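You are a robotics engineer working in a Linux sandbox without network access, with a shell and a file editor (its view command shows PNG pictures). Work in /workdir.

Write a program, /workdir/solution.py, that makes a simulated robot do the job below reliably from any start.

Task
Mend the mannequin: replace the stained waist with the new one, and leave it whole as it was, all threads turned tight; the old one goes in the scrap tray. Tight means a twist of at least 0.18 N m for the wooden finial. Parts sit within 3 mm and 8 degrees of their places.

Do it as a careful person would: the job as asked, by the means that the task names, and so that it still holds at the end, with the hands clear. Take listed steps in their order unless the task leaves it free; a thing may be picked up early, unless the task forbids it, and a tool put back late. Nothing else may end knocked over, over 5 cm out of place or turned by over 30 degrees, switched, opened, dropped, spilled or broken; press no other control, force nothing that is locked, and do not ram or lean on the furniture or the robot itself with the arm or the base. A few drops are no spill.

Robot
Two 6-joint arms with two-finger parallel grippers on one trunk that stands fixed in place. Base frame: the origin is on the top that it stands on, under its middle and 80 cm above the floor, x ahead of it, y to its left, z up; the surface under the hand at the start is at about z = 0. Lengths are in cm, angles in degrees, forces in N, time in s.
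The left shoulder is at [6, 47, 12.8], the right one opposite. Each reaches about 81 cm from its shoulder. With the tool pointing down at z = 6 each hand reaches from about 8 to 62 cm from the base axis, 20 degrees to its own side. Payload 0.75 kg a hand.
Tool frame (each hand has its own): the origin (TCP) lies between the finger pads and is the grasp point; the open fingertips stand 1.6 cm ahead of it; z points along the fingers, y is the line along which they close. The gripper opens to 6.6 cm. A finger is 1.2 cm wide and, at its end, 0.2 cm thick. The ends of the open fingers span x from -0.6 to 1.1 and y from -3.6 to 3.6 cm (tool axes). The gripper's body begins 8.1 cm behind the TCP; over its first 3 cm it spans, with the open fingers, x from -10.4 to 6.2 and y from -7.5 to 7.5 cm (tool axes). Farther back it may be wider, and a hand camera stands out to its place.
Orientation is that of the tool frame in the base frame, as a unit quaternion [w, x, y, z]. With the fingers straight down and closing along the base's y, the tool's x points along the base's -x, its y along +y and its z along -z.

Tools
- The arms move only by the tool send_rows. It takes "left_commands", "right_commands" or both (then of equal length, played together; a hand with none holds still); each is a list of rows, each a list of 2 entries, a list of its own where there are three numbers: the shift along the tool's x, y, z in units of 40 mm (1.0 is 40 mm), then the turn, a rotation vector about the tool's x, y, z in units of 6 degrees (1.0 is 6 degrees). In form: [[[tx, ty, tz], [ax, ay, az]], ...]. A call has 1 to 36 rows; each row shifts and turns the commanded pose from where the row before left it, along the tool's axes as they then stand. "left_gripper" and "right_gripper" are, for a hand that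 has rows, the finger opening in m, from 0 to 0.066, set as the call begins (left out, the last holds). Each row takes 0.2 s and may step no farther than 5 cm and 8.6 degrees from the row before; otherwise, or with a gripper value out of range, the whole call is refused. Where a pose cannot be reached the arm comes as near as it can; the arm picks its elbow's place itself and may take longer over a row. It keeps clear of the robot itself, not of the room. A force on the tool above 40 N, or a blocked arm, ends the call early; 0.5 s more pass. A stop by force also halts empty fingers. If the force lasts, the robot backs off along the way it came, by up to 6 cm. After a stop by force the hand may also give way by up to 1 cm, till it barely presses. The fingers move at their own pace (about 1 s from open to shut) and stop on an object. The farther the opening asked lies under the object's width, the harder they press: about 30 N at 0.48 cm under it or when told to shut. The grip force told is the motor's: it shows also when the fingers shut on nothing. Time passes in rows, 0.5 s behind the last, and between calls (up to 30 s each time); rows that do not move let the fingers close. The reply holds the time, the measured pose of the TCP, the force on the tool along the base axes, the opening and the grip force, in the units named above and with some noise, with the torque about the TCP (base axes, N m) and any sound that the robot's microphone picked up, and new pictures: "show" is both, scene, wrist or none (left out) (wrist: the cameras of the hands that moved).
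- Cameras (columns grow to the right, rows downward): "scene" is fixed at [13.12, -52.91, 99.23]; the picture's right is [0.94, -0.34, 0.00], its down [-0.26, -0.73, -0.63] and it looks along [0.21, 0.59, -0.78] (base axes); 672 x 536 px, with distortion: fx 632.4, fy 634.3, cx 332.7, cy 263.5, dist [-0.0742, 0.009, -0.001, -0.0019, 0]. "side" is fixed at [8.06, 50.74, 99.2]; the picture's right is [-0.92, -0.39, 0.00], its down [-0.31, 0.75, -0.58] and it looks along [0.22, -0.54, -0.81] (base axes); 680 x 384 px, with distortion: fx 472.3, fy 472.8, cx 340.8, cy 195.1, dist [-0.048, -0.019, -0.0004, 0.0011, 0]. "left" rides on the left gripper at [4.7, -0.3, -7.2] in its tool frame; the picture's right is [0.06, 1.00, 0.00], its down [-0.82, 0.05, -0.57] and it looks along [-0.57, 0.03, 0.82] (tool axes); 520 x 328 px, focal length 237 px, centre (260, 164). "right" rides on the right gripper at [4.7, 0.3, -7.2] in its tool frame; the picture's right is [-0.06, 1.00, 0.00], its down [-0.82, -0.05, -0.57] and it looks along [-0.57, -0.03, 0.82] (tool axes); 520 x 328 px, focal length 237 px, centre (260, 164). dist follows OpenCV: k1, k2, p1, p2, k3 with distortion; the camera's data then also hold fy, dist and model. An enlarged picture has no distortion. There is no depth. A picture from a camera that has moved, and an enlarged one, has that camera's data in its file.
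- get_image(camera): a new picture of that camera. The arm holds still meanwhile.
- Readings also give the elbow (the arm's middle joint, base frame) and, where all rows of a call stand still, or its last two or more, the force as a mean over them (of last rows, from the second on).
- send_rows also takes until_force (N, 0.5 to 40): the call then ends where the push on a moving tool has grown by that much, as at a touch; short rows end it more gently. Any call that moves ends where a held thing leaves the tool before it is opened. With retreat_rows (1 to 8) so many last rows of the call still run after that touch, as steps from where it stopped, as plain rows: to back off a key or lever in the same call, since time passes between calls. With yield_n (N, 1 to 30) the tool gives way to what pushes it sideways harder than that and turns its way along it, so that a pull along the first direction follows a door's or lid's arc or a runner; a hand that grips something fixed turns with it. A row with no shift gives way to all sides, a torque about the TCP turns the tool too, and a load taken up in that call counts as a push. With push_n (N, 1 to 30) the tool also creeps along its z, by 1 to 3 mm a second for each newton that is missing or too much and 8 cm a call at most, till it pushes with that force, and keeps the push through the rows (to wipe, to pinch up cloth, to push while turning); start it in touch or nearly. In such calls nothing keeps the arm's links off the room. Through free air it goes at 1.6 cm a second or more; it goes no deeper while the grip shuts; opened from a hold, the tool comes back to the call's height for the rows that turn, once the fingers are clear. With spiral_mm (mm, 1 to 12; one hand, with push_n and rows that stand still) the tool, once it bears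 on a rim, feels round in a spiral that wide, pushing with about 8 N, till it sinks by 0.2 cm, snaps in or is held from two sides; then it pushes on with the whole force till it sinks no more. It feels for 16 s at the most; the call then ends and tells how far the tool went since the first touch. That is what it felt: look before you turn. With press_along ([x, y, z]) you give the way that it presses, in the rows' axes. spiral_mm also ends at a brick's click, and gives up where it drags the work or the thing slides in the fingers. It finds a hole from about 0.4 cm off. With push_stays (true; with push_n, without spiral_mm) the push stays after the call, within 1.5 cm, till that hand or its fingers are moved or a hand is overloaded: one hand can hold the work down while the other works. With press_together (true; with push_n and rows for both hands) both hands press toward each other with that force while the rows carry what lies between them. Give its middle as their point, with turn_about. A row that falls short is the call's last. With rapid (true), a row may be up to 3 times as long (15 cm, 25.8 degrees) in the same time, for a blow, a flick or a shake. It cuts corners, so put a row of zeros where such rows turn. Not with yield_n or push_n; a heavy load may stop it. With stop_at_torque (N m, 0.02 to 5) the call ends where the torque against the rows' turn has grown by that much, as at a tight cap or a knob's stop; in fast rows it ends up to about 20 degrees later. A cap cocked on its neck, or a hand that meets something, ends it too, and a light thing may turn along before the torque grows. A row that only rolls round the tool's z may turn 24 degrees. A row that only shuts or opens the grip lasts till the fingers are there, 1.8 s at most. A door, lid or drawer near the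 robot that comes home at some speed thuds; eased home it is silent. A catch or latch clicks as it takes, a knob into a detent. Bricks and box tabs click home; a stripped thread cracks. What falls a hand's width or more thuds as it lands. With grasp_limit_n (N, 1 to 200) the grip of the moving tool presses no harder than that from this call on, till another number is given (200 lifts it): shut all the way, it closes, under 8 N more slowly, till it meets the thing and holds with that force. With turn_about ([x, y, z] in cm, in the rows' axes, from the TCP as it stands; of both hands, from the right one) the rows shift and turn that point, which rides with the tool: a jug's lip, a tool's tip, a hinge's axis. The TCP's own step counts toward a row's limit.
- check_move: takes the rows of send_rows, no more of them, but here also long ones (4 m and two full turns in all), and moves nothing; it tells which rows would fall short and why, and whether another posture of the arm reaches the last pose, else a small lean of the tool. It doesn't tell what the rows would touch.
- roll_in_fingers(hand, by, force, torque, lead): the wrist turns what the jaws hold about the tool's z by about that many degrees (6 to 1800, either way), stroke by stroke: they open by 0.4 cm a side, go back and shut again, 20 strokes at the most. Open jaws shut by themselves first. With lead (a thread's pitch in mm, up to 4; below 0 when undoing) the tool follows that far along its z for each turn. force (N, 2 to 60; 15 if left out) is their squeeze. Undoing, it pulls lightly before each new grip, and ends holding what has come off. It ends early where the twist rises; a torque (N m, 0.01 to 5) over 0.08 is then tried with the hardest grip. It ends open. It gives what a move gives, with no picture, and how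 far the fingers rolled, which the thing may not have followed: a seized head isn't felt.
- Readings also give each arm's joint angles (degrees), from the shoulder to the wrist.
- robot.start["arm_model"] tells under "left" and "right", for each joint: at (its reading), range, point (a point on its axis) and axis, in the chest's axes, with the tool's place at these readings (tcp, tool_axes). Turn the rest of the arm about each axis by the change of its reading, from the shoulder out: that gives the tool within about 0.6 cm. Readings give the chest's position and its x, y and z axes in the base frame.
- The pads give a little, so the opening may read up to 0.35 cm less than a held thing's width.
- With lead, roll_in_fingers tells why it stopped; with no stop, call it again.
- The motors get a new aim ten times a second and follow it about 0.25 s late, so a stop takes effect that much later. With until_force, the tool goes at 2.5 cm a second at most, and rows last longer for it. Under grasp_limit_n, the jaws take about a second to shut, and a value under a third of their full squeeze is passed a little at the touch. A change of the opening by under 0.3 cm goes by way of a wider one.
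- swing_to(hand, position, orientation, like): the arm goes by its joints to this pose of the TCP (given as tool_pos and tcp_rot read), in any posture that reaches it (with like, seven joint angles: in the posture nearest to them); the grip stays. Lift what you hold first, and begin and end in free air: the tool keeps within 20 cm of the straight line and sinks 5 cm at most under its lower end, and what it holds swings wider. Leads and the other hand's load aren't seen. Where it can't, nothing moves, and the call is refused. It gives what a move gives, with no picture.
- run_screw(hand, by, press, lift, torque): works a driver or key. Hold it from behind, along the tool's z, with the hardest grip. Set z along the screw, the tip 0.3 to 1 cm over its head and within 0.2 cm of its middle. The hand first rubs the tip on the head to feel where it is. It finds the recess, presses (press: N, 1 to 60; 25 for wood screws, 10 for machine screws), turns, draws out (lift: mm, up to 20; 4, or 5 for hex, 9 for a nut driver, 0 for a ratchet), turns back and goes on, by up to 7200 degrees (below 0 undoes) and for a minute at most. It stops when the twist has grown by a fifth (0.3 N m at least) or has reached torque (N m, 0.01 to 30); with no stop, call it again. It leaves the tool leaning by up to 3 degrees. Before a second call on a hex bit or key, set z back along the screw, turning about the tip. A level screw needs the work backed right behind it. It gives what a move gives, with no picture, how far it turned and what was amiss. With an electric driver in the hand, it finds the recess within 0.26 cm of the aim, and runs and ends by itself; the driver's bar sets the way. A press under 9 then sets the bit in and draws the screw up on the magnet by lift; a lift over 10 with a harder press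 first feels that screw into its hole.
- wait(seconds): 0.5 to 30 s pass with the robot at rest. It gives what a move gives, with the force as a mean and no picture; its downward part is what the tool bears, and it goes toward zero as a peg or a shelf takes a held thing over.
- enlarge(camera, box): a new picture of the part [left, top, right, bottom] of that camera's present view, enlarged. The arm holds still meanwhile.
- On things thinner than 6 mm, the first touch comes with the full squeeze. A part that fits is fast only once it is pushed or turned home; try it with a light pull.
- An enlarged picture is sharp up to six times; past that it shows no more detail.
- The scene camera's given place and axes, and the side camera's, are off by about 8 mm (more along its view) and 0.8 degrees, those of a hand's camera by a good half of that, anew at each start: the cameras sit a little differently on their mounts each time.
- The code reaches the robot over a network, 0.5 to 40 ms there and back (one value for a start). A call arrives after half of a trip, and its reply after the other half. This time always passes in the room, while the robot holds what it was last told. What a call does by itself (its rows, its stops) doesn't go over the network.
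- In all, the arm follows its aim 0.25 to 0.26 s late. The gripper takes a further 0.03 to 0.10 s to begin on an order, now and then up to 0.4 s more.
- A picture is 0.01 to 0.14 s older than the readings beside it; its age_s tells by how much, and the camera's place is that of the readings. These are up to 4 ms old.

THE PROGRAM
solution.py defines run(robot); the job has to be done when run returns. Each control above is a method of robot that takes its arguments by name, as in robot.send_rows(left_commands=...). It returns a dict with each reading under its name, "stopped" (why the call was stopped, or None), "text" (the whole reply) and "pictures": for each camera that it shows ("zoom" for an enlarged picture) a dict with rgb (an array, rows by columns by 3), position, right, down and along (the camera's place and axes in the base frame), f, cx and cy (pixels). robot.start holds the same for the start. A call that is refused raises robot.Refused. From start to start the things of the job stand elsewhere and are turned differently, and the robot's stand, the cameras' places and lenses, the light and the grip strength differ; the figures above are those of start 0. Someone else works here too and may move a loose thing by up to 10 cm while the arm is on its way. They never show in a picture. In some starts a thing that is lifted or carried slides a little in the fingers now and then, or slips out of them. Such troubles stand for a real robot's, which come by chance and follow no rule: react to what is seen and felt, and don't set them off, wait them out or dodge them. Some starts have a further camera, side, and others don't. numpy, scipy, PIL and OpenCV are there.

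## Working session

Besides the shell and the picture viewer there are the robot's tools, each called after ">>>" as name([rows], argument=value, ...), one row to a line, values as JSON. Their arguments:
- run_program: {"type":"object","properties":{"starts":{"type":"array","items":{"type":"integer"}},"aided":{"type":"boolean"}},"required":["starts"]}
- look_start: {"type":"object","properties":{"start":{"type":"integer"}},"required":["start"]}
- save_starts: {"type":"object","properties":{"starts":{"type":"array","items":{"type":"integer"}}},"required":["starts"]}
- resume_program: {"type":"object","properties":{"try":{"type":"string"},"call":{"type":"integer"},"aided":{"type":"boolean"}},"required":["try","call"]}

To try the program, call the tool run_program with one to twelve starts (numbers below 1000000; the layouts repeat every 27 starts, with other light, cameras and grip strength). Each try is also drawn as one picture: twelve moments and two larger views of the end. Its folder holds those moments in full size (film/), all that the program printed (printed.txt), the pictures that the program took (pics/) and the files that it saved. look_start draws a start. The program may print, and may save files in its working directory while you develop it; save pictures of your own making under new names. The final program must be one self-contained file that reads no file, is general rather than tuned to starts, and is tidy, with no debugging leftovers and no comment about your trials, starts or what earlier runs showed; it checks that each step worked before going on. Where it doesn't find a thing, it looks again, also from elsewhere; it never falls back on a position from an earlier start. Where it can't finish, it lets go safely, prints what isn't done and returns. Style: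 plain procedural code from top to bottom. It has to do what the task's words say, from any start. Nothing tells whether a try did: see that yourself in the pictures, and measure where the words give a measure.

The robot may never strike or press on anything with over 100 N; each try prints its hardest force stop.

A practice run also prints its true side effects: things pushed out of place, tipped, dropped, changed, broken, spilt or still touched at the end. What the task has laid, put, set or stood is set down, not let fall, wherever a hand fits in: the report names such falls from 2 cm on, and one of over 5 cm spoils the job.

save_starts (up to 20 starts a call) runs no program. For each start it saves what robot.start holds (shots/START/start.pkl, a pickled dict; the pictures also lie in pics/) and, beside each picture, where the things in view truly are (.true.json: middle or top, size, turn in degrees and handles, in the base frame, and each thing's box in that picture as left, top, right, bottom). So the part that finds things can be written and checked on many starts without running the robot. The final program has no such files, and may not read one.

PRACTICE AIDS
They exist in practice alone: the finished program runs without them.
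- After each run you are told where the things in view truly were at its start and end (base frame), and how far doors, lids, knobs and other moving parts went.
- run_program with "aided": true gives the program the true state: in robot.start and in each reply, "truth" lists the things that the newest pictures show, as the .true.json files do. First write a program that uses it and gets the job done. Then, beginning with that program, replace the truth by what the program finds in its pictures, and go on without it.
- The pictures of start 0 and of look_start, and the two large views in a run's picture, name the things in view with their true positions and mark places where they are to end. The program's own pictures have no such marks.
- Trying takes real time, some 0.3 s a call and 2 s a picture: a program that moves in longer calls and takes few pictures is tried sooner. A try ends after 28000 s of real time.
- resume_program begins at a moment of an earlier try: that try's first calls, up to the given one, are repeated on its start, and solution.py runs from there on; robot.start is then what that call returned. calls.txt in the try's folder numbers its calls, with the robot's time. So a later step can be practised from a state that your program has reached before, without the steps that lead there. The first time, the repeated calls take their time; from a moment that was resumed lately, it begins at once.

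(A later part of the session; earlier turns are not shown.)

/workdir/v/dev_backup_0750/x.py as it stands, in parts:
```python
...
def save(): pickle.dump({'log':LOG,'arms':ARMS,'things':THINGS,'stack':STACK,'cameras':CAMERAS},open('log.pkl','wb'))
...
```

View /workdir/v/setbacks036b.png

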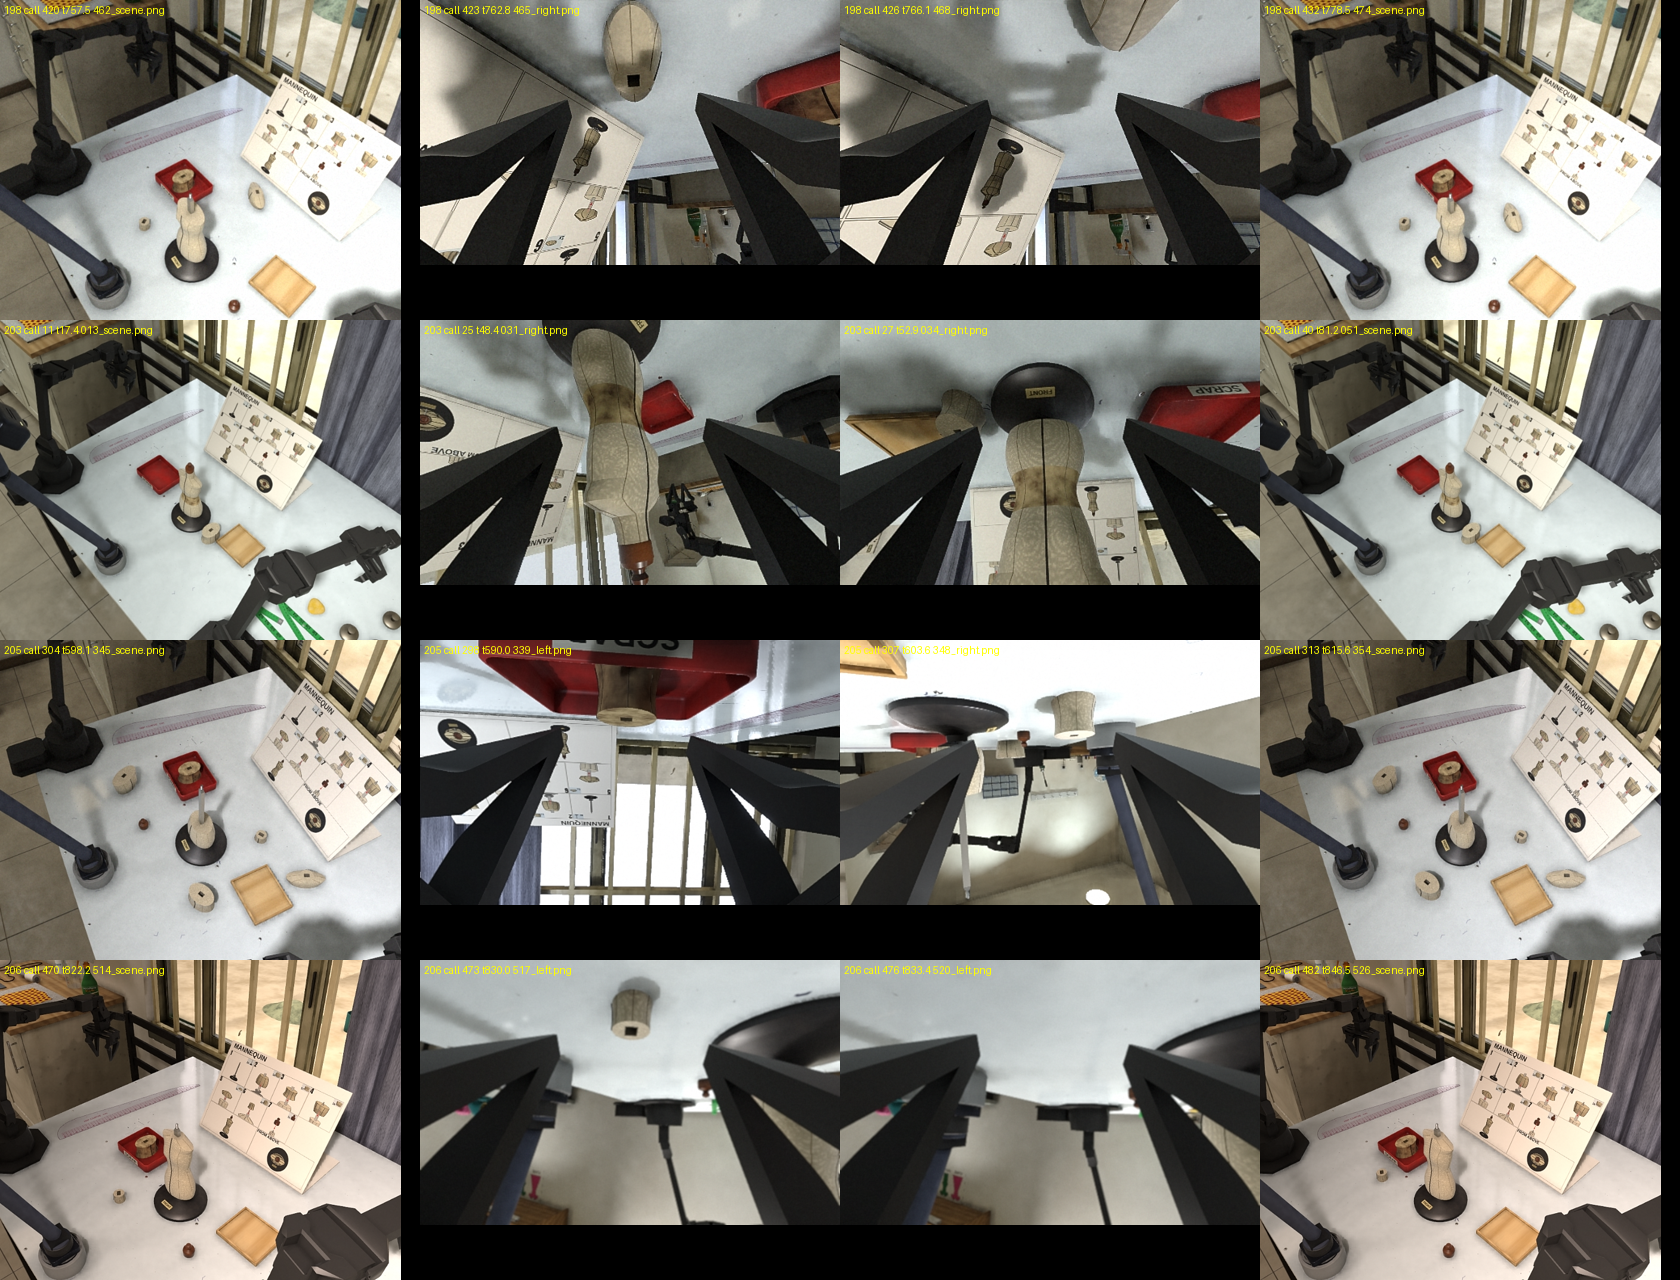

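>>> run_program(starts=[209,210,211,212,213,215,216,217,218,219,220,221])

```text
start 209: the program ran to its end; ended at 1337 s after 724 calls; force stops 0; side effects: none; picture: runs/037_start209/film.png
truly, at the start (base frame, cm): mannequin stand middle [32.0, -4.0, 13.0], turned -90.0 degrees; hip section middle [32.0, -4.0, 7.8], turned -90.0 degrees; waist middle [25.8, -17.3, 2.0], turned -113.0 degrees; bust section middle [31.8, -4.0, 17.3], turned -90.0 degrees; shoulder section middle [32.0, -4.0, 21.2], turned -90.0 degrees; neck section middle [32.0, -4.0, 23.7], turned -90.0 degrees; wooden finial middle [32.0, -4.0, 26.5], turned -90.0 degrees; stained waist middle [32.0, -4.0, 12.8], turned -90.0 degrees; scrap tray top [36.0, 18.0, 0.4], turned -90.0 degrees; yellow tailor chalk middle [37.6, -56.2, 0.4], turned -70.0 degrees; curved ruler middle [47.7, 42.6, 0.1], turned -97.0 degrees; green tape measure middle [25.6, -61.0, 0.2], its own corners [[21.7, -54.7, 0.0], [27.1, -51.8, 0.0], [25.3, -52.3, 0.0], [19.9, -55.3, 0.0]], 97% lying open; pattern weight middle [38.0, -68.0, 2.0], turned -90.0 degrees; spare part board middle [36.6, -24.6, 0.7], turned -88.0 degrees; scrap tray middle [36.0, 18.0, 1.5], turned -90.0 degrees; pattern weight middle [40.0, -76.5, 2.0], turned -90.0 degrees
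truly, at the end (base frame, cm): mannequin stand middle [32.2, -4.4, 13.0], turned -94.0 degrees; hip section middle [32.2, -4.4, 7.8], turned -94.0 degrees; waist middle [32.3, -4.3, 12.8], turned -94.0 degrees; bust section middle [32.0, -4.4, 17.3], turned -94.0 degrees; shoulder section middle [32.3, -4.4, 21.2], turned -94.0 degrees; neck section middle [32.3, -4.4, 23.7], turned -95.0 degrees; wooden finial middle [32.2, -4.4, 26.5], turned 19.0 degrees; stained waist middle [36.4, 18.4, 2.4], turned 0.0 degrees; scrap tray top [36.1, 17.9, 0.4], turned -90.0 degrees; yellow tailor chalk middle [37.6, -56.2, 0.4], turned -70.0 degrees; pattern weight middle [38.0, -68.0, 2.0], turned -90.0 degrees; curved ruler middle [47.7, 42.6, 0.1], turned -97.0 degrees; pattern weight middle [51.0, -75.0, 2.0], turned -90.0 degrees; pattern weight middle [40.0, -76.5, 2.0], turned -90.0 degrees; green tape measure middle [25.6, -61.0, 0.2], its own corners [[21.7, -54.7, 0.0], [27.1, -51.8, 0.0], [25.3, -52.3, 0.0], [19.9, -55.3, 0.0]], 97% lying open; spare part board middle [36.6, -24.6, 0.7], turned -88.0 degrees
The mannequin is mended.

start 210: the program ran to its end; ended at 1328 s after 697 calls; force stops 0; side effects: none; picture: runs/037_start210/film.png
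truly, at the start (base frame, cm): mannequin stand middle [32.0, -4.0, 13.0], turned -90.0 degrees; hip section middle [32.0, -4.0, 7.8], turned -90.0 degrees; waist middle [25.5, -21.0, 2.0], turned 56.0 degrees; bust section middle [31.8, -4.0, 17.3], turned -90.0 degrees; shoulder section middle [32.0, -4.0, 21.2], turned -90.0 degrees; neck section middle [32.0, -4.0, 23.7], turned -90.0 degrees; wooden finial middle [32.0, -4.0, 26.5], turned -90.0 degrees; stained waist middle [32.0, -4.0, 12.8], turned -90.0 degrees; scrap tray top [36.0, 18.0, 0.4], turned -90.0 degrees; yellow tailor chalk middle [37.6, -56.2, 0.4], turned -70.0 degrees; curved ruler middle [47.7, 42.6, 0.1], turned -97.0 degrees; green tape measure middle [25.6, -61.0, 0.2], its own corners [[21.7, -54.7, 0.0], [27.1, -51.8, 0.0], [25.3, -52.3, 0.0], [19.9, -55.3, 0.0]], 97% lying open; pattern weight middle [38.0, -68.0, 2.0], turned -90.0 degrees; spare part board middle [35.3, -25.3, 0.7], turned -99.0 degrees; scrap tray middle [36.0, 18.0, 1.5], turned -90.0 degrees; pattern weight middle [40.0, -76.5, 2.0], turned -90.0 degrees
truly, at the end (base frame, cm): mannequin stand middle [32.0, -4.0, 13.0], turned -90.0 degrees; hip section middle [32.0, -4.0, 7.8], turned -90.0 degrees; waist middle [32.1, -3.9, 12.8], turned -90.0 degrees; bust section middle [31.8, -4.0, 17.3], turned -90.0 degrees; shoulder section middle [32.1, -3.9, 21.2], turned -90.0 degrees; neck section middle [32.1, -3.9, 23.7], turned -90.0 degrees; wooden finial middle [32.0, -4.0, 26.5], turned 155.0 degrees; stained waist middle [36.0, 18.1, 2.4], turned 31.0 degrees; scrap tray top [36.1, 18.0, 0.4], turned -90.0 degrees; yellow tailor chalk middle [37.6, -56.2, 0.4], turned -70.0 degrees; pattern weight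 middle [38.0, -68.0, 2.0], turned -90.0 degrees; curved ruler middle [47.7, 42.6, 0.1], turned -97.0 degrees; pattern weight middle [51.0, -75.0, 2.0], turned -90.0 degrees; pattern weight middle [40.0, -76.5, 2.0], turned -90.0 degrees; green tape measure middle [25.6, -61.0, 0.2], its own corners [[21.7, -54.7, 0.0], [27.1, -51.8, 0.0], [25.3, -52.3, 0.0], [19.9, -55.3, 0.0]], 97% lying open; spare part board middle [35.3, -25.3, 0.7], turned -99.0 degrees
The mannequin is mended.

start 211: the program ran to its end; ended at 1374 s after 699 calls; force stops 0; side effects: none; picture: runs/037_start211/film.png
truly, at the start (base frame, cm): mannequin stand middle [24.4, -3.6, 13.0], turned -92.0 degrees; hip section middle [24.4, -3.6, 7.8], turned -92.0 degrees; waist middle [39.2, -5.3, 2.0], turned -90.0 degrees; bust section middle [24.1, -3.6, 17.3], turned -92.0 degrees; shoulder section middle [24.4, -3.6, 21.2], turned -92.0 degrees; neck section middle [24.4, -3.6, 23.7], turned -92.0 degrees; wooden finial middle [24.4, -3.6, 26.5], turned -92.0 degrees; stained waist middle [24.4, -3.6, 12.8], turned -92.0 degrees; scrap tray top [36.0, 18.0, 0.4], turned -90.0 degrees; yellow tailor chalk middle [37.6, -56.2, 0.4], turned -70.0 degrees; green tape measure middle [25.6, -61.0, 0.2], its own corners [[21.7, -54.7, 0.0], [27.1, -51.8, 0.0], [25.3, -52.3, 0.0], [19.9, -55.3, 0.0]], 97% lying open; curved ruler middle [47.7, 42.6, 0.1], turned -97.0 degrees; pattern weight middle [38.0, -68.0, 2.0], turned -90.0 degrees; spare part board middle [35.8, -24.4, 0.7], turned -81.0 degrees; scrap tray middle [36.0, 18.0, 1.5], turned -90.0 degrees; pattern weight middle [40.0, -76.5, 2.0], turned -90.0 degrees
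truly, at the end (base frame, cm): mannequin stand middle [24.4, -3.6, 13.0], turned -92.0 degrees; hip section middle [24.4, -3.6, 7.8], turned -92.0 degrees; waist middle [24.4, -3.6, 12.8], turned -92.0 degrees; bust section middle [24.2, -3.6, 17.3], turned -92.0 degrees; shoulder section middle [24.5, -3.7, 21.2], turned -92.0 degrees; neck section middle [24.5, -3.6, 23.7], turned -93.0 degrees; wooden finial middle [24.4, -3.6, 26.5], turned 56.0 degrees; stained waist middle [36.0, 18.0, 2.4], turned 2.0 degrees; scrap tray top [36.1, 17.9, 0.4], turned -90.0 degrees; yellow tailor chalk middle [37.6, -56.2, 0.4], turned -70.0 degrees; pattern weight middle [38.0, -68.0, 2.0], turned -90.0 degrees; curved ruler middle [47.7, 42.6, 0.1], turned -97.0 degrees; pattern weight middle [51.0, -75.0, 2.0], turned -90.0 degrees; green tape measure middle [25.6, -61.0, 0.2], its own corners [[21.7, -54.7, 0.0], [27.1, -51.8, 0.0], [25.3, -52.3, 0.0], [19.9, -55.3, 0.0]], 97% lying open; pattern weight middle [40.0, -76.5, 2.0], turned -90.0 degrees; spare part board middle [35.8, -24.4, 0.7], turned -81.0 degrees
The mannequin is mended.

start 212: the program ran to its end; ended at 1325 s after 696 calls; force stops 0; side effects: none; picture: runs/037_start212/film.png
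truly, at the start (base frame, cm): mannequin stand middle [32.0, 1.0, 13.0], turned -90.0 degrees; hip section middle [32.0, 1.0, 7.8], turned -90.0 degrees; waist middle [22.0, -17.0, 2.0], turned 168.0 degrees; bust section middle [31.8, 1.0, 17.3], turned -90.0 degrees; shoulder section middle [32.0, 1.0, 21.2], turned -90.0 degrees; neck section middle [32.0, 1.0, 23.7], turned -90.0 degrees; wooden finial middle [32.0, 1.0, 26.5], turned -90.0 degrees; stained waist middle [32.0, 1.0, 12.8], turned -90.0 degrees; scrap tray top [36.0, 23.0, 0.4], turned -90.0 degrees; yellow tailor chalk middle [37.6, -51.2, 0.4], turned -70.0 degrees; green tape measure middle [25.6, -56.0, 0.2], its own corners [[21.7, -49.7, 0.0], [27.1, -46.8, 0.0], [25.3, -47.3, 0.0], [19.9, -50.3, 0.0]], 97% lying open; curved ruler middle [47.7, 47.6, 0.1], turned -97.0 degrees; pattern weight middle [38.0, -63.0, 2.0], turned -90.0 degrees; scrap tray middle [36.0, 23.0, 1.5], turned -90.0 degrees; pattern weight middle [40.0, -71.5, 2.0], turned -90.0 degrees; spare part board middle [37.2, -19.1, 0.7], turned -89.0 degrees
truly, at the end (base frame, cm): mannequin stand middle [31.9, 1.0, 13.0], turned -91.0 degrees; hip section middle [31.9, 1.0, 7.8], turned -91.0 degrees; waist middle [31.9, 1.0, 12.8], turned -91.0 degrees; bust section middle [31.7, 1.0, 17.3], turned -90.0 degrees; shoulder section middle [31.9, 1.0, 21.2], turned -92.0 degrees; neck section middle [31.9, 1.0, 23.7], turned -96.0 degrees; wooden finial middle [31.9, 1.0, 26.5], turned -77.0 degrees; stained waist middle [36.3, 23.2, 2.4], turned 0.0 degrees; scrap tray top [36.0, 23.0, 0.4], turned -90.0 degrees; curved ruler middle [47.7, 47.6, 0.1], turned -97.0 degrees; pattern weight middle [38.0, -63.0, 2.0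], turned -90.0 degrees; yellow tailor chalk middle [37.6, -51.2, 0.4], turned -70.0 degrees; pattern weight middle [51.0, -70.0, 2.0], turned -90.0 degrees; pattern weight middle [40.0, -71.5, 2.0], turned -90.0 degrees; green tape measure middle [25.6, -56.0, 0.2], its own corners [[21.7, -49.7, 0.0], [27.1, -46.8, 0.0], [25.3, -47.3, 0.0], [19.9, -50.3, 0.0]], 97% lying open; scrap tray middle [36.0, 23.0, 1.5], turned -90.0 degrees
The mannequin is mended.

start 213: the program ran to its end; ended at 1305 s after 676 calls; force stops 0; side effects: none; picture: runs/037_start213/film.png
truly, at the start (base frame, cm): mannequin stand middle [32.0, -4.0, 13.0], turned -90.0 degrees; hip section middle [32.0, -4.0, 7.8], turned -90.0 degrees; waist middle [22.9, -17.3, 2.0], turned -161.0 degrees; bust section middle [31.8, -4.0, 17.3], turned -90.0 degrees; shoulder section middle [32.0, -4.0, 21.2], turned -90.0 degrees; neck section middle [32.0, -4.0, 23.7], turned -90.0 degrees; wooden finial middle [32.0, -4.0, 26.5], turned -90.0 degrees; stained waist middle [32.0, -4.0, 12.8], turned -90.0 degrees; scrap tray top [36.0, 18.0, 0.4], turned -90.0 degrees; yellow tailor chalk middle [37.6, -56.2, 0.4], turned -70.0 degrees; green tape measure middle [25.6, -61.0, 0.2], its own corners [[21.7, -54.7, 0.0], [27.1, -51.8, 0.0], [25.3, -52.3, 0.0], [19.9, -55.3, 0.0]], 97% lying open; curved ruler middle [47.7, 42.6, 0.1], turned -97.0 degrees; pattern weight middle [38.0, -68.0, 2.0], turned -90.0 degrees; spare part board middle [36.0, -25.0, 0.7], turned -90.0 degrees; scrap tray middle [36.0, 18.0, 1.5], turned -90.0 degrees; pattern weight middle [40.0, -76.5, 2.0], turned -90.0 degrees
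truly, at the end (base frame, cm): mannequin stand middle [32.0, -4.0, 13.0], turned -90.0 degrees; hip section middle [32.0, -4.0, 7.8], turned -89.0 degrees; waist middle [32.0, -4.0, 12.8], turned -90.0 degrees; bust section middle [31.8, -3.9, 17.3], turned -90.0 degrees; shoulder section middle [32.0, -3.9, 21.2], turned -90.0 degrees; neck section middle [32.0, -4.0, 23.7], turned -90.0 degrees; wooden finial middle [32.0, -4.0, 26.5], turned 72.0 degrees; stained waist middle [36.5, 18.3, 2.4], turned 0.0 degrees; scrap tray top [36.1, 17.9, 0.4], turned -90.0 degrees; yellow tailor chalk middle [37.6, -56.2, 0.4], turned -70.0 degrees; pattern weight middle [38.0, -68.0, 2.0], turned -90.0 degrees; curved ruler middle [47.7, 42.6, 0.1], turned -97.0 degrees; pattern weight middle [51.0, -75.0, 2.0], turned -90.0 degrees; pattern weight middle [40.0, -76.5, 2.0], turned -90.0 degrees; green tape measure middle [25.6, -61.0, 0.2], its own corners [[21.7, -54.7, 0.0], [27.1, -51.8, 0.0], [25.3, -52.3, 0.0], [19.9, -55.3, 0.0]], 97% lying open; spare part board middle [36.0, -25.0, 0.7], turned -90.0 degrees
The mannequin is mended.

start 215: the program ran to its end; ended at 1371 s after 720 calls; force stops 0; side effects: none; picture: runs/037_start215/film.png
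truly, at the start (base frame, cm): mannequin stand middle [23.9, 3.7, 13.0], turned -92.0 degrees; hip section middle [23.9, 3.7, 7.8], turned -92.0 degrees; waist middle [38.8, 8.6, 2.0], turned -68.0 degrees; bust section middle [23.6, 3.7, 17.3], turned -92.0 degrees; shoulder section middle [23.9, 3.7, 21.2], turned -92.0 degrees; neck section middle [23.9, 3.7, 23.7], turned -92.0 degrees; wooden finial middle [23.9, 3.7, 26.5], turned -92.0 degrees; stained waist middle [23.9, 3.7, 12.8], turned -92.0 degrees; scrap tray top [36.0, 28.0, 0.4], turned -90.0 degrees; green tape measure middle [25.6, -51.0, 0.2], its own corners [[21.7, -44.7, 0.0], [27.1, -41.8, 0.0], [25.3, -42.3, 0.0], [19.9, -45.3, 0.0]], 97% lying open; yellow tailor chalk middle [37.6, -46.2, 0.4], turned -70.0 degrees; pattern weight middle [38.0, -58.0, 2.0], turned -90.0 degrees; pattern weight middle [40.0, -66.5, 2.0], turned -90.0 degrees; scrap tray middle [36.0, 28.0, 1.5], turned -90.0 degrees; pattern weight middle [51.0, -65.0, 2.0], turned -90.0 degrees
truly, at the end (base frame, cm): mannequin stand middle [23.9, 3.7, 13.0], turned -93.0 degrees; hip section middle [23.9, 3.7, 7.8], turned -93.0 degrees; waist middle [23.9, 3.6, 12.8], turned -93.0 degrees; bust section middle [23.6, 3.7, 17.3], turned -94.0 degrees; shoulder section middle [23.9, 3.7, 21.2], turned -93.0 degrees; neck section middle [23.9, 3.7, 23.7], turned -94.0 degrees; wooden finial middle [23.9, 3.7, 26.5], turned 92.0 degrees; stained waist middle [36.5, 28.3, 2.4], turned 30.0 degrees; scrap tray top [36.1, 28.0, 0.4], turned -90.0 degrees; curved ruler middle [47.7, 52.6, 0.1], turned -97.0 degrees; pattern weight middle [51.0, -65.0, 2.0], turned -90.0 degrees; pattern weight middle [38.0, -58.0, 2.0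], turned -90.0 degrees; pattern weight middle [40.0, -66.5, 2.0], turned -90.0 degrees; yellow tailor chalk middle [37.6, -46.2, 0.4], turned -70.0 degrees; green tape measure middle [25.6, -51.0, 0.2], its own corners [[21.7, -44.7, 0.0], [27.1, -41.8, 0.0], [25.3, -42.3, 0.0], [19.9, -45.3, 0.0]], 97% lying open; scrap tray middle [36.1, 28.0, 1.5], turned -90.0 degrees
The mannequin is mended.

start 216: the program ran to its end; ended at 1357 s after 710 calls; force stops 0; side effects: none; picture: runs/037_start216/film.png
truly, at the start (base frame, cm): mannequin stand middle [32.0, -4.0, 13.0], turned -90.0 degrees; hip section middle [32.0, -4.0, 7.8], turned -90.0 degrees; waist middle [48.0, -23.3, 2.0], turned 91.0 degrees; bust section middle [31.8, -4.0, 17.3], turned -90.0 degrees; shoulder section middle [32.0, -4.0, 21.2], turned -90.0 degrees; neck section middle [32.0, -4.0, 23.7], turned -90.0 degrees; wooden finial middle [32.0, -4.0, 26.5], turned -90.0 degrees; stained waist middle [32.0, -4.0, 12.8], turned -90.0 degrees; scrap tray top [36.0, 18.0, 0.4], turned -90.0 degrees; yellow tailor chalk middle [37.6, -56.2, 0.4], turned -70.0 degrees; green tape measure middle [25.6, -61.0, 0.2], its own corners [[21.7, -54.7, 0.0], [27.1, -51.8, 0.0], [25.3, -52.3, 0.0], [19.9, -55.3, 0.0]], 97% lying open; curved ruler middle [47.7, 42.6, 0.1], turned -97.0 degrees; pattern weight middle [38.0, -68.0, 2.0], turned -90.0 degrees; spare part board middle [36.0, -25.0, 0.7], turned -90.0 degrees; scrap tray middle [36.0, 18.0, 1.5], turned -90.0 degrees; pattern weight middle [40.0, -76.5, 2.0], turned -90.0 degrees
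truly, at the end (base frame, cm): mannequin stand middle [32.0, -3.9, 13.0], turned -90.0 degrees; hip section middle [32.1, -3.9, 7.8], turned -90.0 degrees; waist middle [32.1, -3.9, 12.8], turned -90.0 degrees; bust section middle [31.8, -4.0, 17.3], turned -90.0 degrees; shoulder section middle [32.1, -3.9, 21.2], turned -90.0 degrees; neck section middle [32.1, -4.0, 23.7], turned -90.0 degrees; wooden finial middle [32.0, -3.9, 26.5], turned 82.0 degrees; stained waist middle [36.0, 18.2, 2.4], turned 30.0 degrees; scrap tray top [36.1, 18.0, 0.4], turned -90.0 degrees; yellow tailor chalk middle [37.6, -56.2, 0.4], turned -70.0 degrees; curved ruler middle [47.7, 42.6, 0.1], turned -97.0 degrees; pattern weight middle [38.0, -68.0, 2.0], turned -90.0 degrees; pattern weight middle [51.0, -75.0, 2.0], turned -90.0 degrees; pattern weight middle [40.0, -76.5, 2.0], turned -90.0 degrees; green tape measure middle [25.6, -61.0, 0.2], its own corners [[21.7, -54.7, 0.0], [27.1, -51.8, 0.0], [25.3, -52.3, 0.0], [19.9, -55.3, 0.0]], 97% lying open; spare part board middle [36.0, -25.0, 0.7], turned -90.0 degrees
The mannequin is mended.

start 217: the program ran to its end; ended at 1373 s after 712 calls; force stops 0; side effects: none; picture: runs/037_start217/film.png
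truly, at the start (base frame, cm): mannequin stand middle [20.9, -5.8, 13.0], turned -63.0 degrees; hip section middle [20.9, -5.8, 7.8], turned -63.0 degrees; waist middle [39.3, -7.9, 2.0], turned -3.0 degrees; bust section middle [20.7, -5.9, 17.3], turned -63.0 degrees; shoulder section middle [20.9, -5.8, 21.2], turned -63.0 degrees; neck section middle [20.9, -5.8, 23.7], turned -63.0 degrees; wooden finial middle [20.9, -5.8, 26.5], turned -63.0 degrees; stained waist middle [20.9, -5.8, 12.8], turned -63.0 degrees; scrap tray top [36.0, 18.0, 0.4], turned -90.0 degrees; yellow tailor chalk middle [37.6, -56.2, 0.4], turned -70.0 degrees; green tape measure middle [25.6, -61.0, 0.2], its own corners [[21.7, -54.7, 0.0], [27.1, -51.8, 0.0], [25.3, -52.3, 0.0], [19.9, -55.3, 0.0]], 97% lying open; curved ruler middle [47.7, 42.6, 0.1], turned -97.0 degrees; pattern weight middle [38.0, -68.0, 2.0], turned -90.0 degrees; spare part board middle [36.0, -25.0, 0.7], turned -90.0 degrees; scrap tray middle [36.0, 18.0, 1.5], turned -90.0 degrees; pattern weight middle [40.0, -76.5, 2.0], turned -90.0 degrees
truly, at the end (base frame, cm): mannequin stand middle [20.9, -5.7, 13.0], turned -63.0 degrees; hip section middle [20.9, -5.7, 7.8], turned -63.0 degrees; waist middle [21.0, -5.7, 12.8], turned -63.0 degrees; bust section middle [20.7, -5.8, 17.3], turned -63.0 degrees; shoulder section middle [21.0, -5.7, 21.2], turned -63.0 degrees; neck section middle [21.0, -5.7, 23.7], turned -63.0 degrees; wooden finial middle [20.9, -5.7, 26.5], turned -131.0 degrees; stained waist middle [36.5, 18.3, 2.4], turned -90.0 degrees; yellow tailor chalk middle [37.6, -56.2, 0.4], turned -70.0 degrees; pattern weight middle [38.0, -68.0, 2.0], turned -90.0 degrees; curved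 ruler middle [47.7, 42.6, 0.1], turned -97.0 degrees; pattern weight middle [51.0, -75.0, 2.0], turned -90.0 degrees; pattern weight middle [40.0, -76.5, 2.0], turned -90.0 degrees; green tape measure middle [25.6, -61.0, 0.2], its own corners [[21.7, -54.7, 0.0], [27.1, -51.8, 0.0], [25.3, -52.3, 0.0], [19.9, -55.3, 0.0]], 97% lying open; spare part board middle [36.0, -25.0, 0.7], turned -90.0 degrees; scrap tray middle [36.1, 18.0, 1.5], turned -90.0 degrees
The mannequin is mended.

start 218: the program ran to its end; ended at 1348 s after 714 calls; force stops 0; side effects: none; picture: runs/037_start218/film.png
truly, at the start (base frame, cm): mannequin stand middle [32.0, -4.0, 13.0], turned -90.0 degrees; hip section middle [32.0, -4.0, 7.8], turned -90.0 degrees; waist middle [41.2, -15.3, 2.0], turned -168.0 degrees; bust section middle [31.8, -4.0, 17.3], turned -90.0 degrees; shoulder section middle [32.0, -4.0, 21.2], turned -90.0 degrees; neck section middle [32.0, -4.0, 23.7], turned -90.0 degrees; wooden finial middle [32.0, -4.0, 26.5], turned -90.0 degrees; stained waist middle [32.0, -4.0, 12.8], turned -90.0 degrees; scrap tray top [36.0, 18.0, 0.4], turned -90.0 degrees; yellow tailor chalk middle [37.6, -56.2, 0.4], turned -70.0 degrees; green tape measure middle [25.6, -61.0, 0.2], its own corners [[21.7, -54.7, 0.0], [27.1, -51.8, 0.0], [25.3, -52.3, 0.0], [19.9, -55.3, 0.0]], 97% lying open; curved ruler middle [47.7, 42.6, 0.1], turned -97.0 degrees; pattern weight middle [38.0, -68.0, 2.0], turned -90.0 degrees; spare part board middle [36.0, -25.0, 0.7], turned -90.0 degrees; scrap tray middle [36.0, 18.0, 1.5], turned -90.0 degrees; pattern weight middle [40.0, -76.5, 2.0], turned -90.0 degrees
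truly, at the end (base frame, cm): mannequin stand middle [32.0, -4.0, 13.0], turned -90.0 degrees; hip section middle [32.0, -4.0, 7.8], turned -90.0 degrees; waist middle [32.1, -4.0, 12.8], turned -91.0 degrees; bust section middle [31.8, -4.0, 17.3], turned -90.0 degrees; shoulder section middle [32.1, -4.0, 21.2], turned -91.0 degrees; neck section middle [32.1, -4.0, 23.7], turned -90.0 degrees; wooden finial middle [32.0, -4.0, 26.5], turned -174.0 degrees; stained waist middle [36.1, 18.4, 2.4], turned 0.0 degrees; scrap tray top [36.0, 18.0, 0.4], turned -90.0 degrees; yellow tailor chalk middle [37.6, -56.2, 0.4], turned -70.0 degrees; pattern weight middle [38.0, -68.0, 2.0], turned -90.0 degrees; curved ruler middle [47.7, 42.6, 0.1], turned -97.0 degrees; pattern weight middle [51.0, -75.0, 2.0], turned -90.0 degrees; pattern weight middle [40.0, -76.5, 2.0], turned -90.0 degrees; green tape measure middle [25.6, -61.0, 0.2], its own corners [[21.7, -54.7, 0.0], [27.1, -51.8, 0.0], [25.3, -52.3, 0.0], [19.9, -55.3, 0.0]], 97% lying open; spare part board middle [36.0, -25.0, 0.7], turned -90.0 degrees
The mannequin is mended.

start 219: the program ran to its end; ended at 1426 s after 735 calls; force stops 0; side effects: none; picture: runs/037_start219/film.png
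truly, at the start (base frame, cm): mannequin stand middle [20.8, -7.8, 13.0], turned -77.0 degrees; hip section middle [20.8, -7.8, 7.8], turned -77.0 degrees; waist middle [39.0, -1.2, 2.0], turned -108.0 degrees; bust section middle [20.6, -7.9, 17.3], turned -77.0 degrees; shoulder section middle [20.8, -7.8, 21.2], turned -77.0 degrees; neck section middle [20.8, -7.8, 23.7], turned -77.0 degrees; wooden finial middle [20.8, -7.8, 26.5], turned -77.0 degrees; stained waist middle [20.8, -7.8, 12.8], turned -77.0 degrees; scrap tray top [34.4, 17.7, 0.4], turned -91.0 degrees; yellow tailor chalk middle [37.6, -56.2, 0.4], turned -70.0 degrees; green tape measure middle [25.6, -61.0, 0.2], its own corners [[21.7, -54.7, 0.0], [27.1, -51.8, 0.0], [25.3, -52.3, 0.0], [19.9, -55.3, 0.0]], 97% lying open; curved ruler middle [47.7, 42.6, 0.1], turned -97.0 degrees; pattern weight middle [38.0, -68.0, 2.0], turned -90.0 degrees; spare part board middle [36.6, -25.5, 0.7], turned -90.0 degrees; scrap tray middle [34.4, 17.7, 1.5], turned -91.0 degrees; pattern weight middle [40.0, -76.5, 2.0], turned -90.0 degrees
truly, at the end (base frame, cm): mannequin stand middle [20.9, -7.8, 13.0], turned -77.0 degrees; hip section middle [20.9, -7.8, 7.8], turned -77.0 degrees; waist middle [20.9, -7.8, 12.8], turned -77.0 degrees; bust section middle [20.7, -7.8, 17.3], turned -78.0 degrees; shoulder section middle [20.9, -7.8, 21.2], turned -77.0 degrees; neck section middle [20.9, -7.8, 23.7], turned -77.0 degrees; wooden finial middle [20.9, -7.8, 26.5], turned 116.0 degrees; stained waist middle [34.9, 17.8, 2.4], turned 89.0 degrees; scrap tray top [34.4, 17.8, 0.4], turned -91.0 degrees; yellow tailor chalk middle [37.6, -56.2, 0.4], turned -70.0 degrees; pattern weight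 middle [38.0, -68.0, 2.0], turned -90.0 degrees; curved ruler middle [47.7, 42.6, 0.1], turned -97.0 degrees; pattern weight middle [51.0, -75.0, 2.0], turned -90.0 degrees; pattern weight middle [40.0, -76.5, 2.0], turned -90.0 degrees; green tape measure middle [25.6, -61.0, 0.2], its own corners [[21.7, -54.7, 0.0], [27.1, -51.8, 0.0], [25.3, -52.3, 0.0], [19.9, -55.3, 0.0]], 97% lying open; spare part board middle [36.6, -25.5, 0.7], turned -90.0 degrees
The mannequin is mended.

start 220: the program ran to its end; ended at 1439 s after 744 calls; force stops 0; side effects: none; picture: runs/037_start220/film.png
truly, at the start (base frame, cm): mannequin stand middle [21.6, 6.8, 13.0], turned -82.0 degrees; hip section middle [21.6, 6.8, 7.8], turned -82.0 degrees; waist middle [39.9, 12.0, 2.0], turned 174.0 degrees; bust section middle [21.3, 6.8, 17.3], turned -82.0 degrees; shoulder section middle [21.6, 6.8, 21.2], turned -82.0 degrees; neck section middle [21.6, 6.8, 23.7], turned -82.0 degrees; wooden finial middle [21.6, 6.8, 26.5], turned -82.0 degrees; stained waist middle [21.6, 6.8, 12.8], turned -82.0 degrees; scrap tray top [36.0, 28.0, 0.4], turned -90.0 degrees; green tape measure middle [25.6, -51.0, 0.2], its own corners [[21.7, -44.7, 0.0], [27.1, -41.8, 0.0], [25.3, -42.3, 0.0], [19.9, -45.3, 0.0]], 97% lying open; yellow tailor chalk middle [37.6, -46.2, 0.4], turned -70.0 degrees; pattern weight middle [38.0, -58.0, 2.0], turned -90.0 degrees; pattern weight middle [40.0, -66.5, 2.0], turned -90.0 degrees; scrap tray middle [36.0, 28.0, 1.5], turned -90.0 degrees; pattern weight middle [51.0, -65.0, 2.0], turned -90.0 degrees
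truly, at the end (base frame, cm): mannequin stand middle [21.6, 6.8, 13.0], turned -82.0 degrees; hip section middle [21.6, 6.8, 7.8], turned -82.0 degrees; waist middle [21.6, 6.8, 12.8], turned -83.0 degrees; bust section middle [21.4, 6.8, 17.3], turned -83.0 degrees; shoulder section middle [21.6, 6.9, 21.2], turned -83.0 degrees; neck section middle [21.6, 6.8, 23.7], turned -83.0 degrees; wooden finial middle [21.6, 6.8, 26.5], turned -137.0 degrees; stained waist middle [36.5, 28.1, 2.4], turned 30.0 degrees; scrap tray top [36.0, 28.0, 0.4], turned -90.0 degrees; curved ruler middle [47.7, 52.6, 0.1], turned -97.0 degrees; pattern weight middle [51.0, -65.0, 2.0], turned -90.0 degrees; pattern weight middle [38.0, -58.0, 2.0], turned -90.0 degrees; pattern weight middle [40.0, -66.5, 2.0], turned -90.0 degrees; yellow tailor chalk middle [37.6, -46.2, 0.4], turned -70.0 degrees; green tape measure middle [25.6, -51.0, 0.2], its own corners [[21.7, -44.7, 0.0], [27.1, -41.8, 0.0], [25.3, -42.3, 0.0], [19.9, -45.3, 0.0]], 97% lying open; scrap tray middle [36.0, 28.0, 1.5], turned -90.0 degrees
The mannequin is mended.

start 221: the program ran to its end; ended at 1419 s after 765 calls; force stops 0; side effects: none; picture: runs/037_start221/film.png
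truly, at the start (base frame, cm): mannequin stand middle [32.0, 1.0, 13.0], turned -90.0 degrees; hip section middle [32.0, 1.0, 7.8], turned -90.0 degrees; waist middle [48.8, -14.9, 2.0], turned 21.0 degrees; bust section middle [31.8, 1.0, 17.3], turned -90.0 degrees; shoulder section middle [32.0, 1.0, 21.2], turned -90.0 degrees; neck section middle [32.0, 1.0, 23.7], turned -90.0 degrees; wooden finial middle [32.0, 1.0, 26.5], turned -90.0 degrees; stained waist middle [32.0, 1.0, 12.8], turned -90.0 degrees; scrap tray top [36.0, 23.0, 0.4], turned -90.0 degrees; yellow tailor chalk middle [37.6, -51.2, 0.4], turned -70.0 degrees; green tape measure middle [25.6, -56.0, 0.2], its own corners [[21.7, -49.7, 0.0], [27.1, -46.8, 0.0], [25.3, -47.3, 0.0], [19.9, -50.3, 0.0]], 97% lying open; curved ruler middle [47.7, 47.6, 0.1], turned -97.0 degrees; pattern weight middle [38.0, -63.0, 2.0], turned -90.0 degrees; scrap tray middle [36.0, 23.0, 1.5], turned -90.0 degrees; pattern weight middle [40.0, -71.5, 2.0], turned -90.0 degrees; spare part board middle [36.0, -20.0, 0.7], turned -90.0 degrees
truly, at the end (base frame, cm): mannequin stand middle [32.0, 1.0, 13.0], turned -90.0 degrees; hip section middle [32.0, 1.1, 7.8], turned -90.0 degrees; waist middle [32.0, 1.0, 12.8], turned -90.0 degrees; bust section middle [31.7, 1.1, 17.3], turned -90.0 degrees; shoulder section middle [32.0, 1.1, 21.2], turned -90.0 degrees; neck section middle [32.0, 1.0, 23.7], turned -93.0 degrees; wooden finial middle [32.0, 1.0, 26.5], turned 152.0 degrees; stained waist middle [36.0, 23.0, 2.4], turned 29.0 degrees; scrap tray top [36.1, 23.0, 0.4], turned -90.0 degrees; curved ruler middle [47.7, 47.6, 0.1], turned -97.0 degrees; pattern weight middle [38.0, -63.0, 2.0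], turned -90.0 degrees; yellow tailor chalk middle [37.6, -51.2, 0.4], turned -70.0 degrees; pattern weight middle [51.0, -70.0, 2.0], turned -90.0 degrees; pattern weight middle [40.0, -71.5, 2.0], turned -90.0 degrees; green tape measure middle [25.6, -56.0, 0.2], its own corners [[21.7, -49.7, 0.0], [27.1, -46.8, 0.0], [25.3, -47.3, 0.0], [19.9, -50.3, 0.0]], 97% lying open; scrap tray middle [36.1, 23.0, 1.5], turned -90.0 degrees
The mannequin is mended.
```

```bash
cd /workdir; python3 - <<'E'
import glob
from PIL import Image, ImageDraw
rows=[]
for d0 in sorted(glob.glob('runs/037_start*')):
    s=d0[-3:]
    num=lambda f:int(f.split('/')[-1].split('_')[0])
    fs=sorted((f for f in glob.glob(f'{d0}/pics/*.png') if num(f)>0),key=num)
    calls=[l.split() for l in open(f'{d0}/calls.txt')]
    pc=[c for c in calls if c[3] in('get_image','enlarge')]
    ws=[int(c[0]) for c in calls if c[3]=='wait']
    print(s,len(fs),len(pc),ws,[calls[w-2][3] for w in ws])
    m=[(int(c[0]),c[1],f) for c,f in zip(pc,fs)]
    for w in ws:
        before=[x for x in m if x[0]<w]
        hands=[x for x in before if 'left' in x[2] or 'right' in x[2]][-2:]
        sc=[x for x in before if 'scene' in x[2]][-1]
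        after=[x for x in m if x[0]>w and 'scene' in x[2]][0]
        rows.append((s,[sc]+hands+[after]))
W,H=420,320
im=Image.new('RGB',(W*4,H*max(1,len(rows))))
d=ImageDraw.Draw(im)
for r,(s,fs) in enumerate(rows):
    for k,(c,t,f) in enumerate(fs):
        p=Image.open(f).convert('RGB'); p.thumbnail((W,H)); im.paste(p,(k*W,r*H)); d.text((k*W+4,r*H+4),f'{s} call {c} t{t} '+f.split('/')[-1],fill=(255,255,0))
im.save('v/setbacks037.png')
E
```

```text
209 172 172 [] []
210 165 165 [] []
211 172 172 [238] ['send_rows']
212 161 161 [] []
213 159 159 [] []
215 171 171 [] []
216 168 168 [] []
217 167 167 [] []
218 176 176 [204] ['send_rows']
219 184 184 [248] ['send_rows']
220 184 184 [402] ['get_image']
221 171 171 [] []
```

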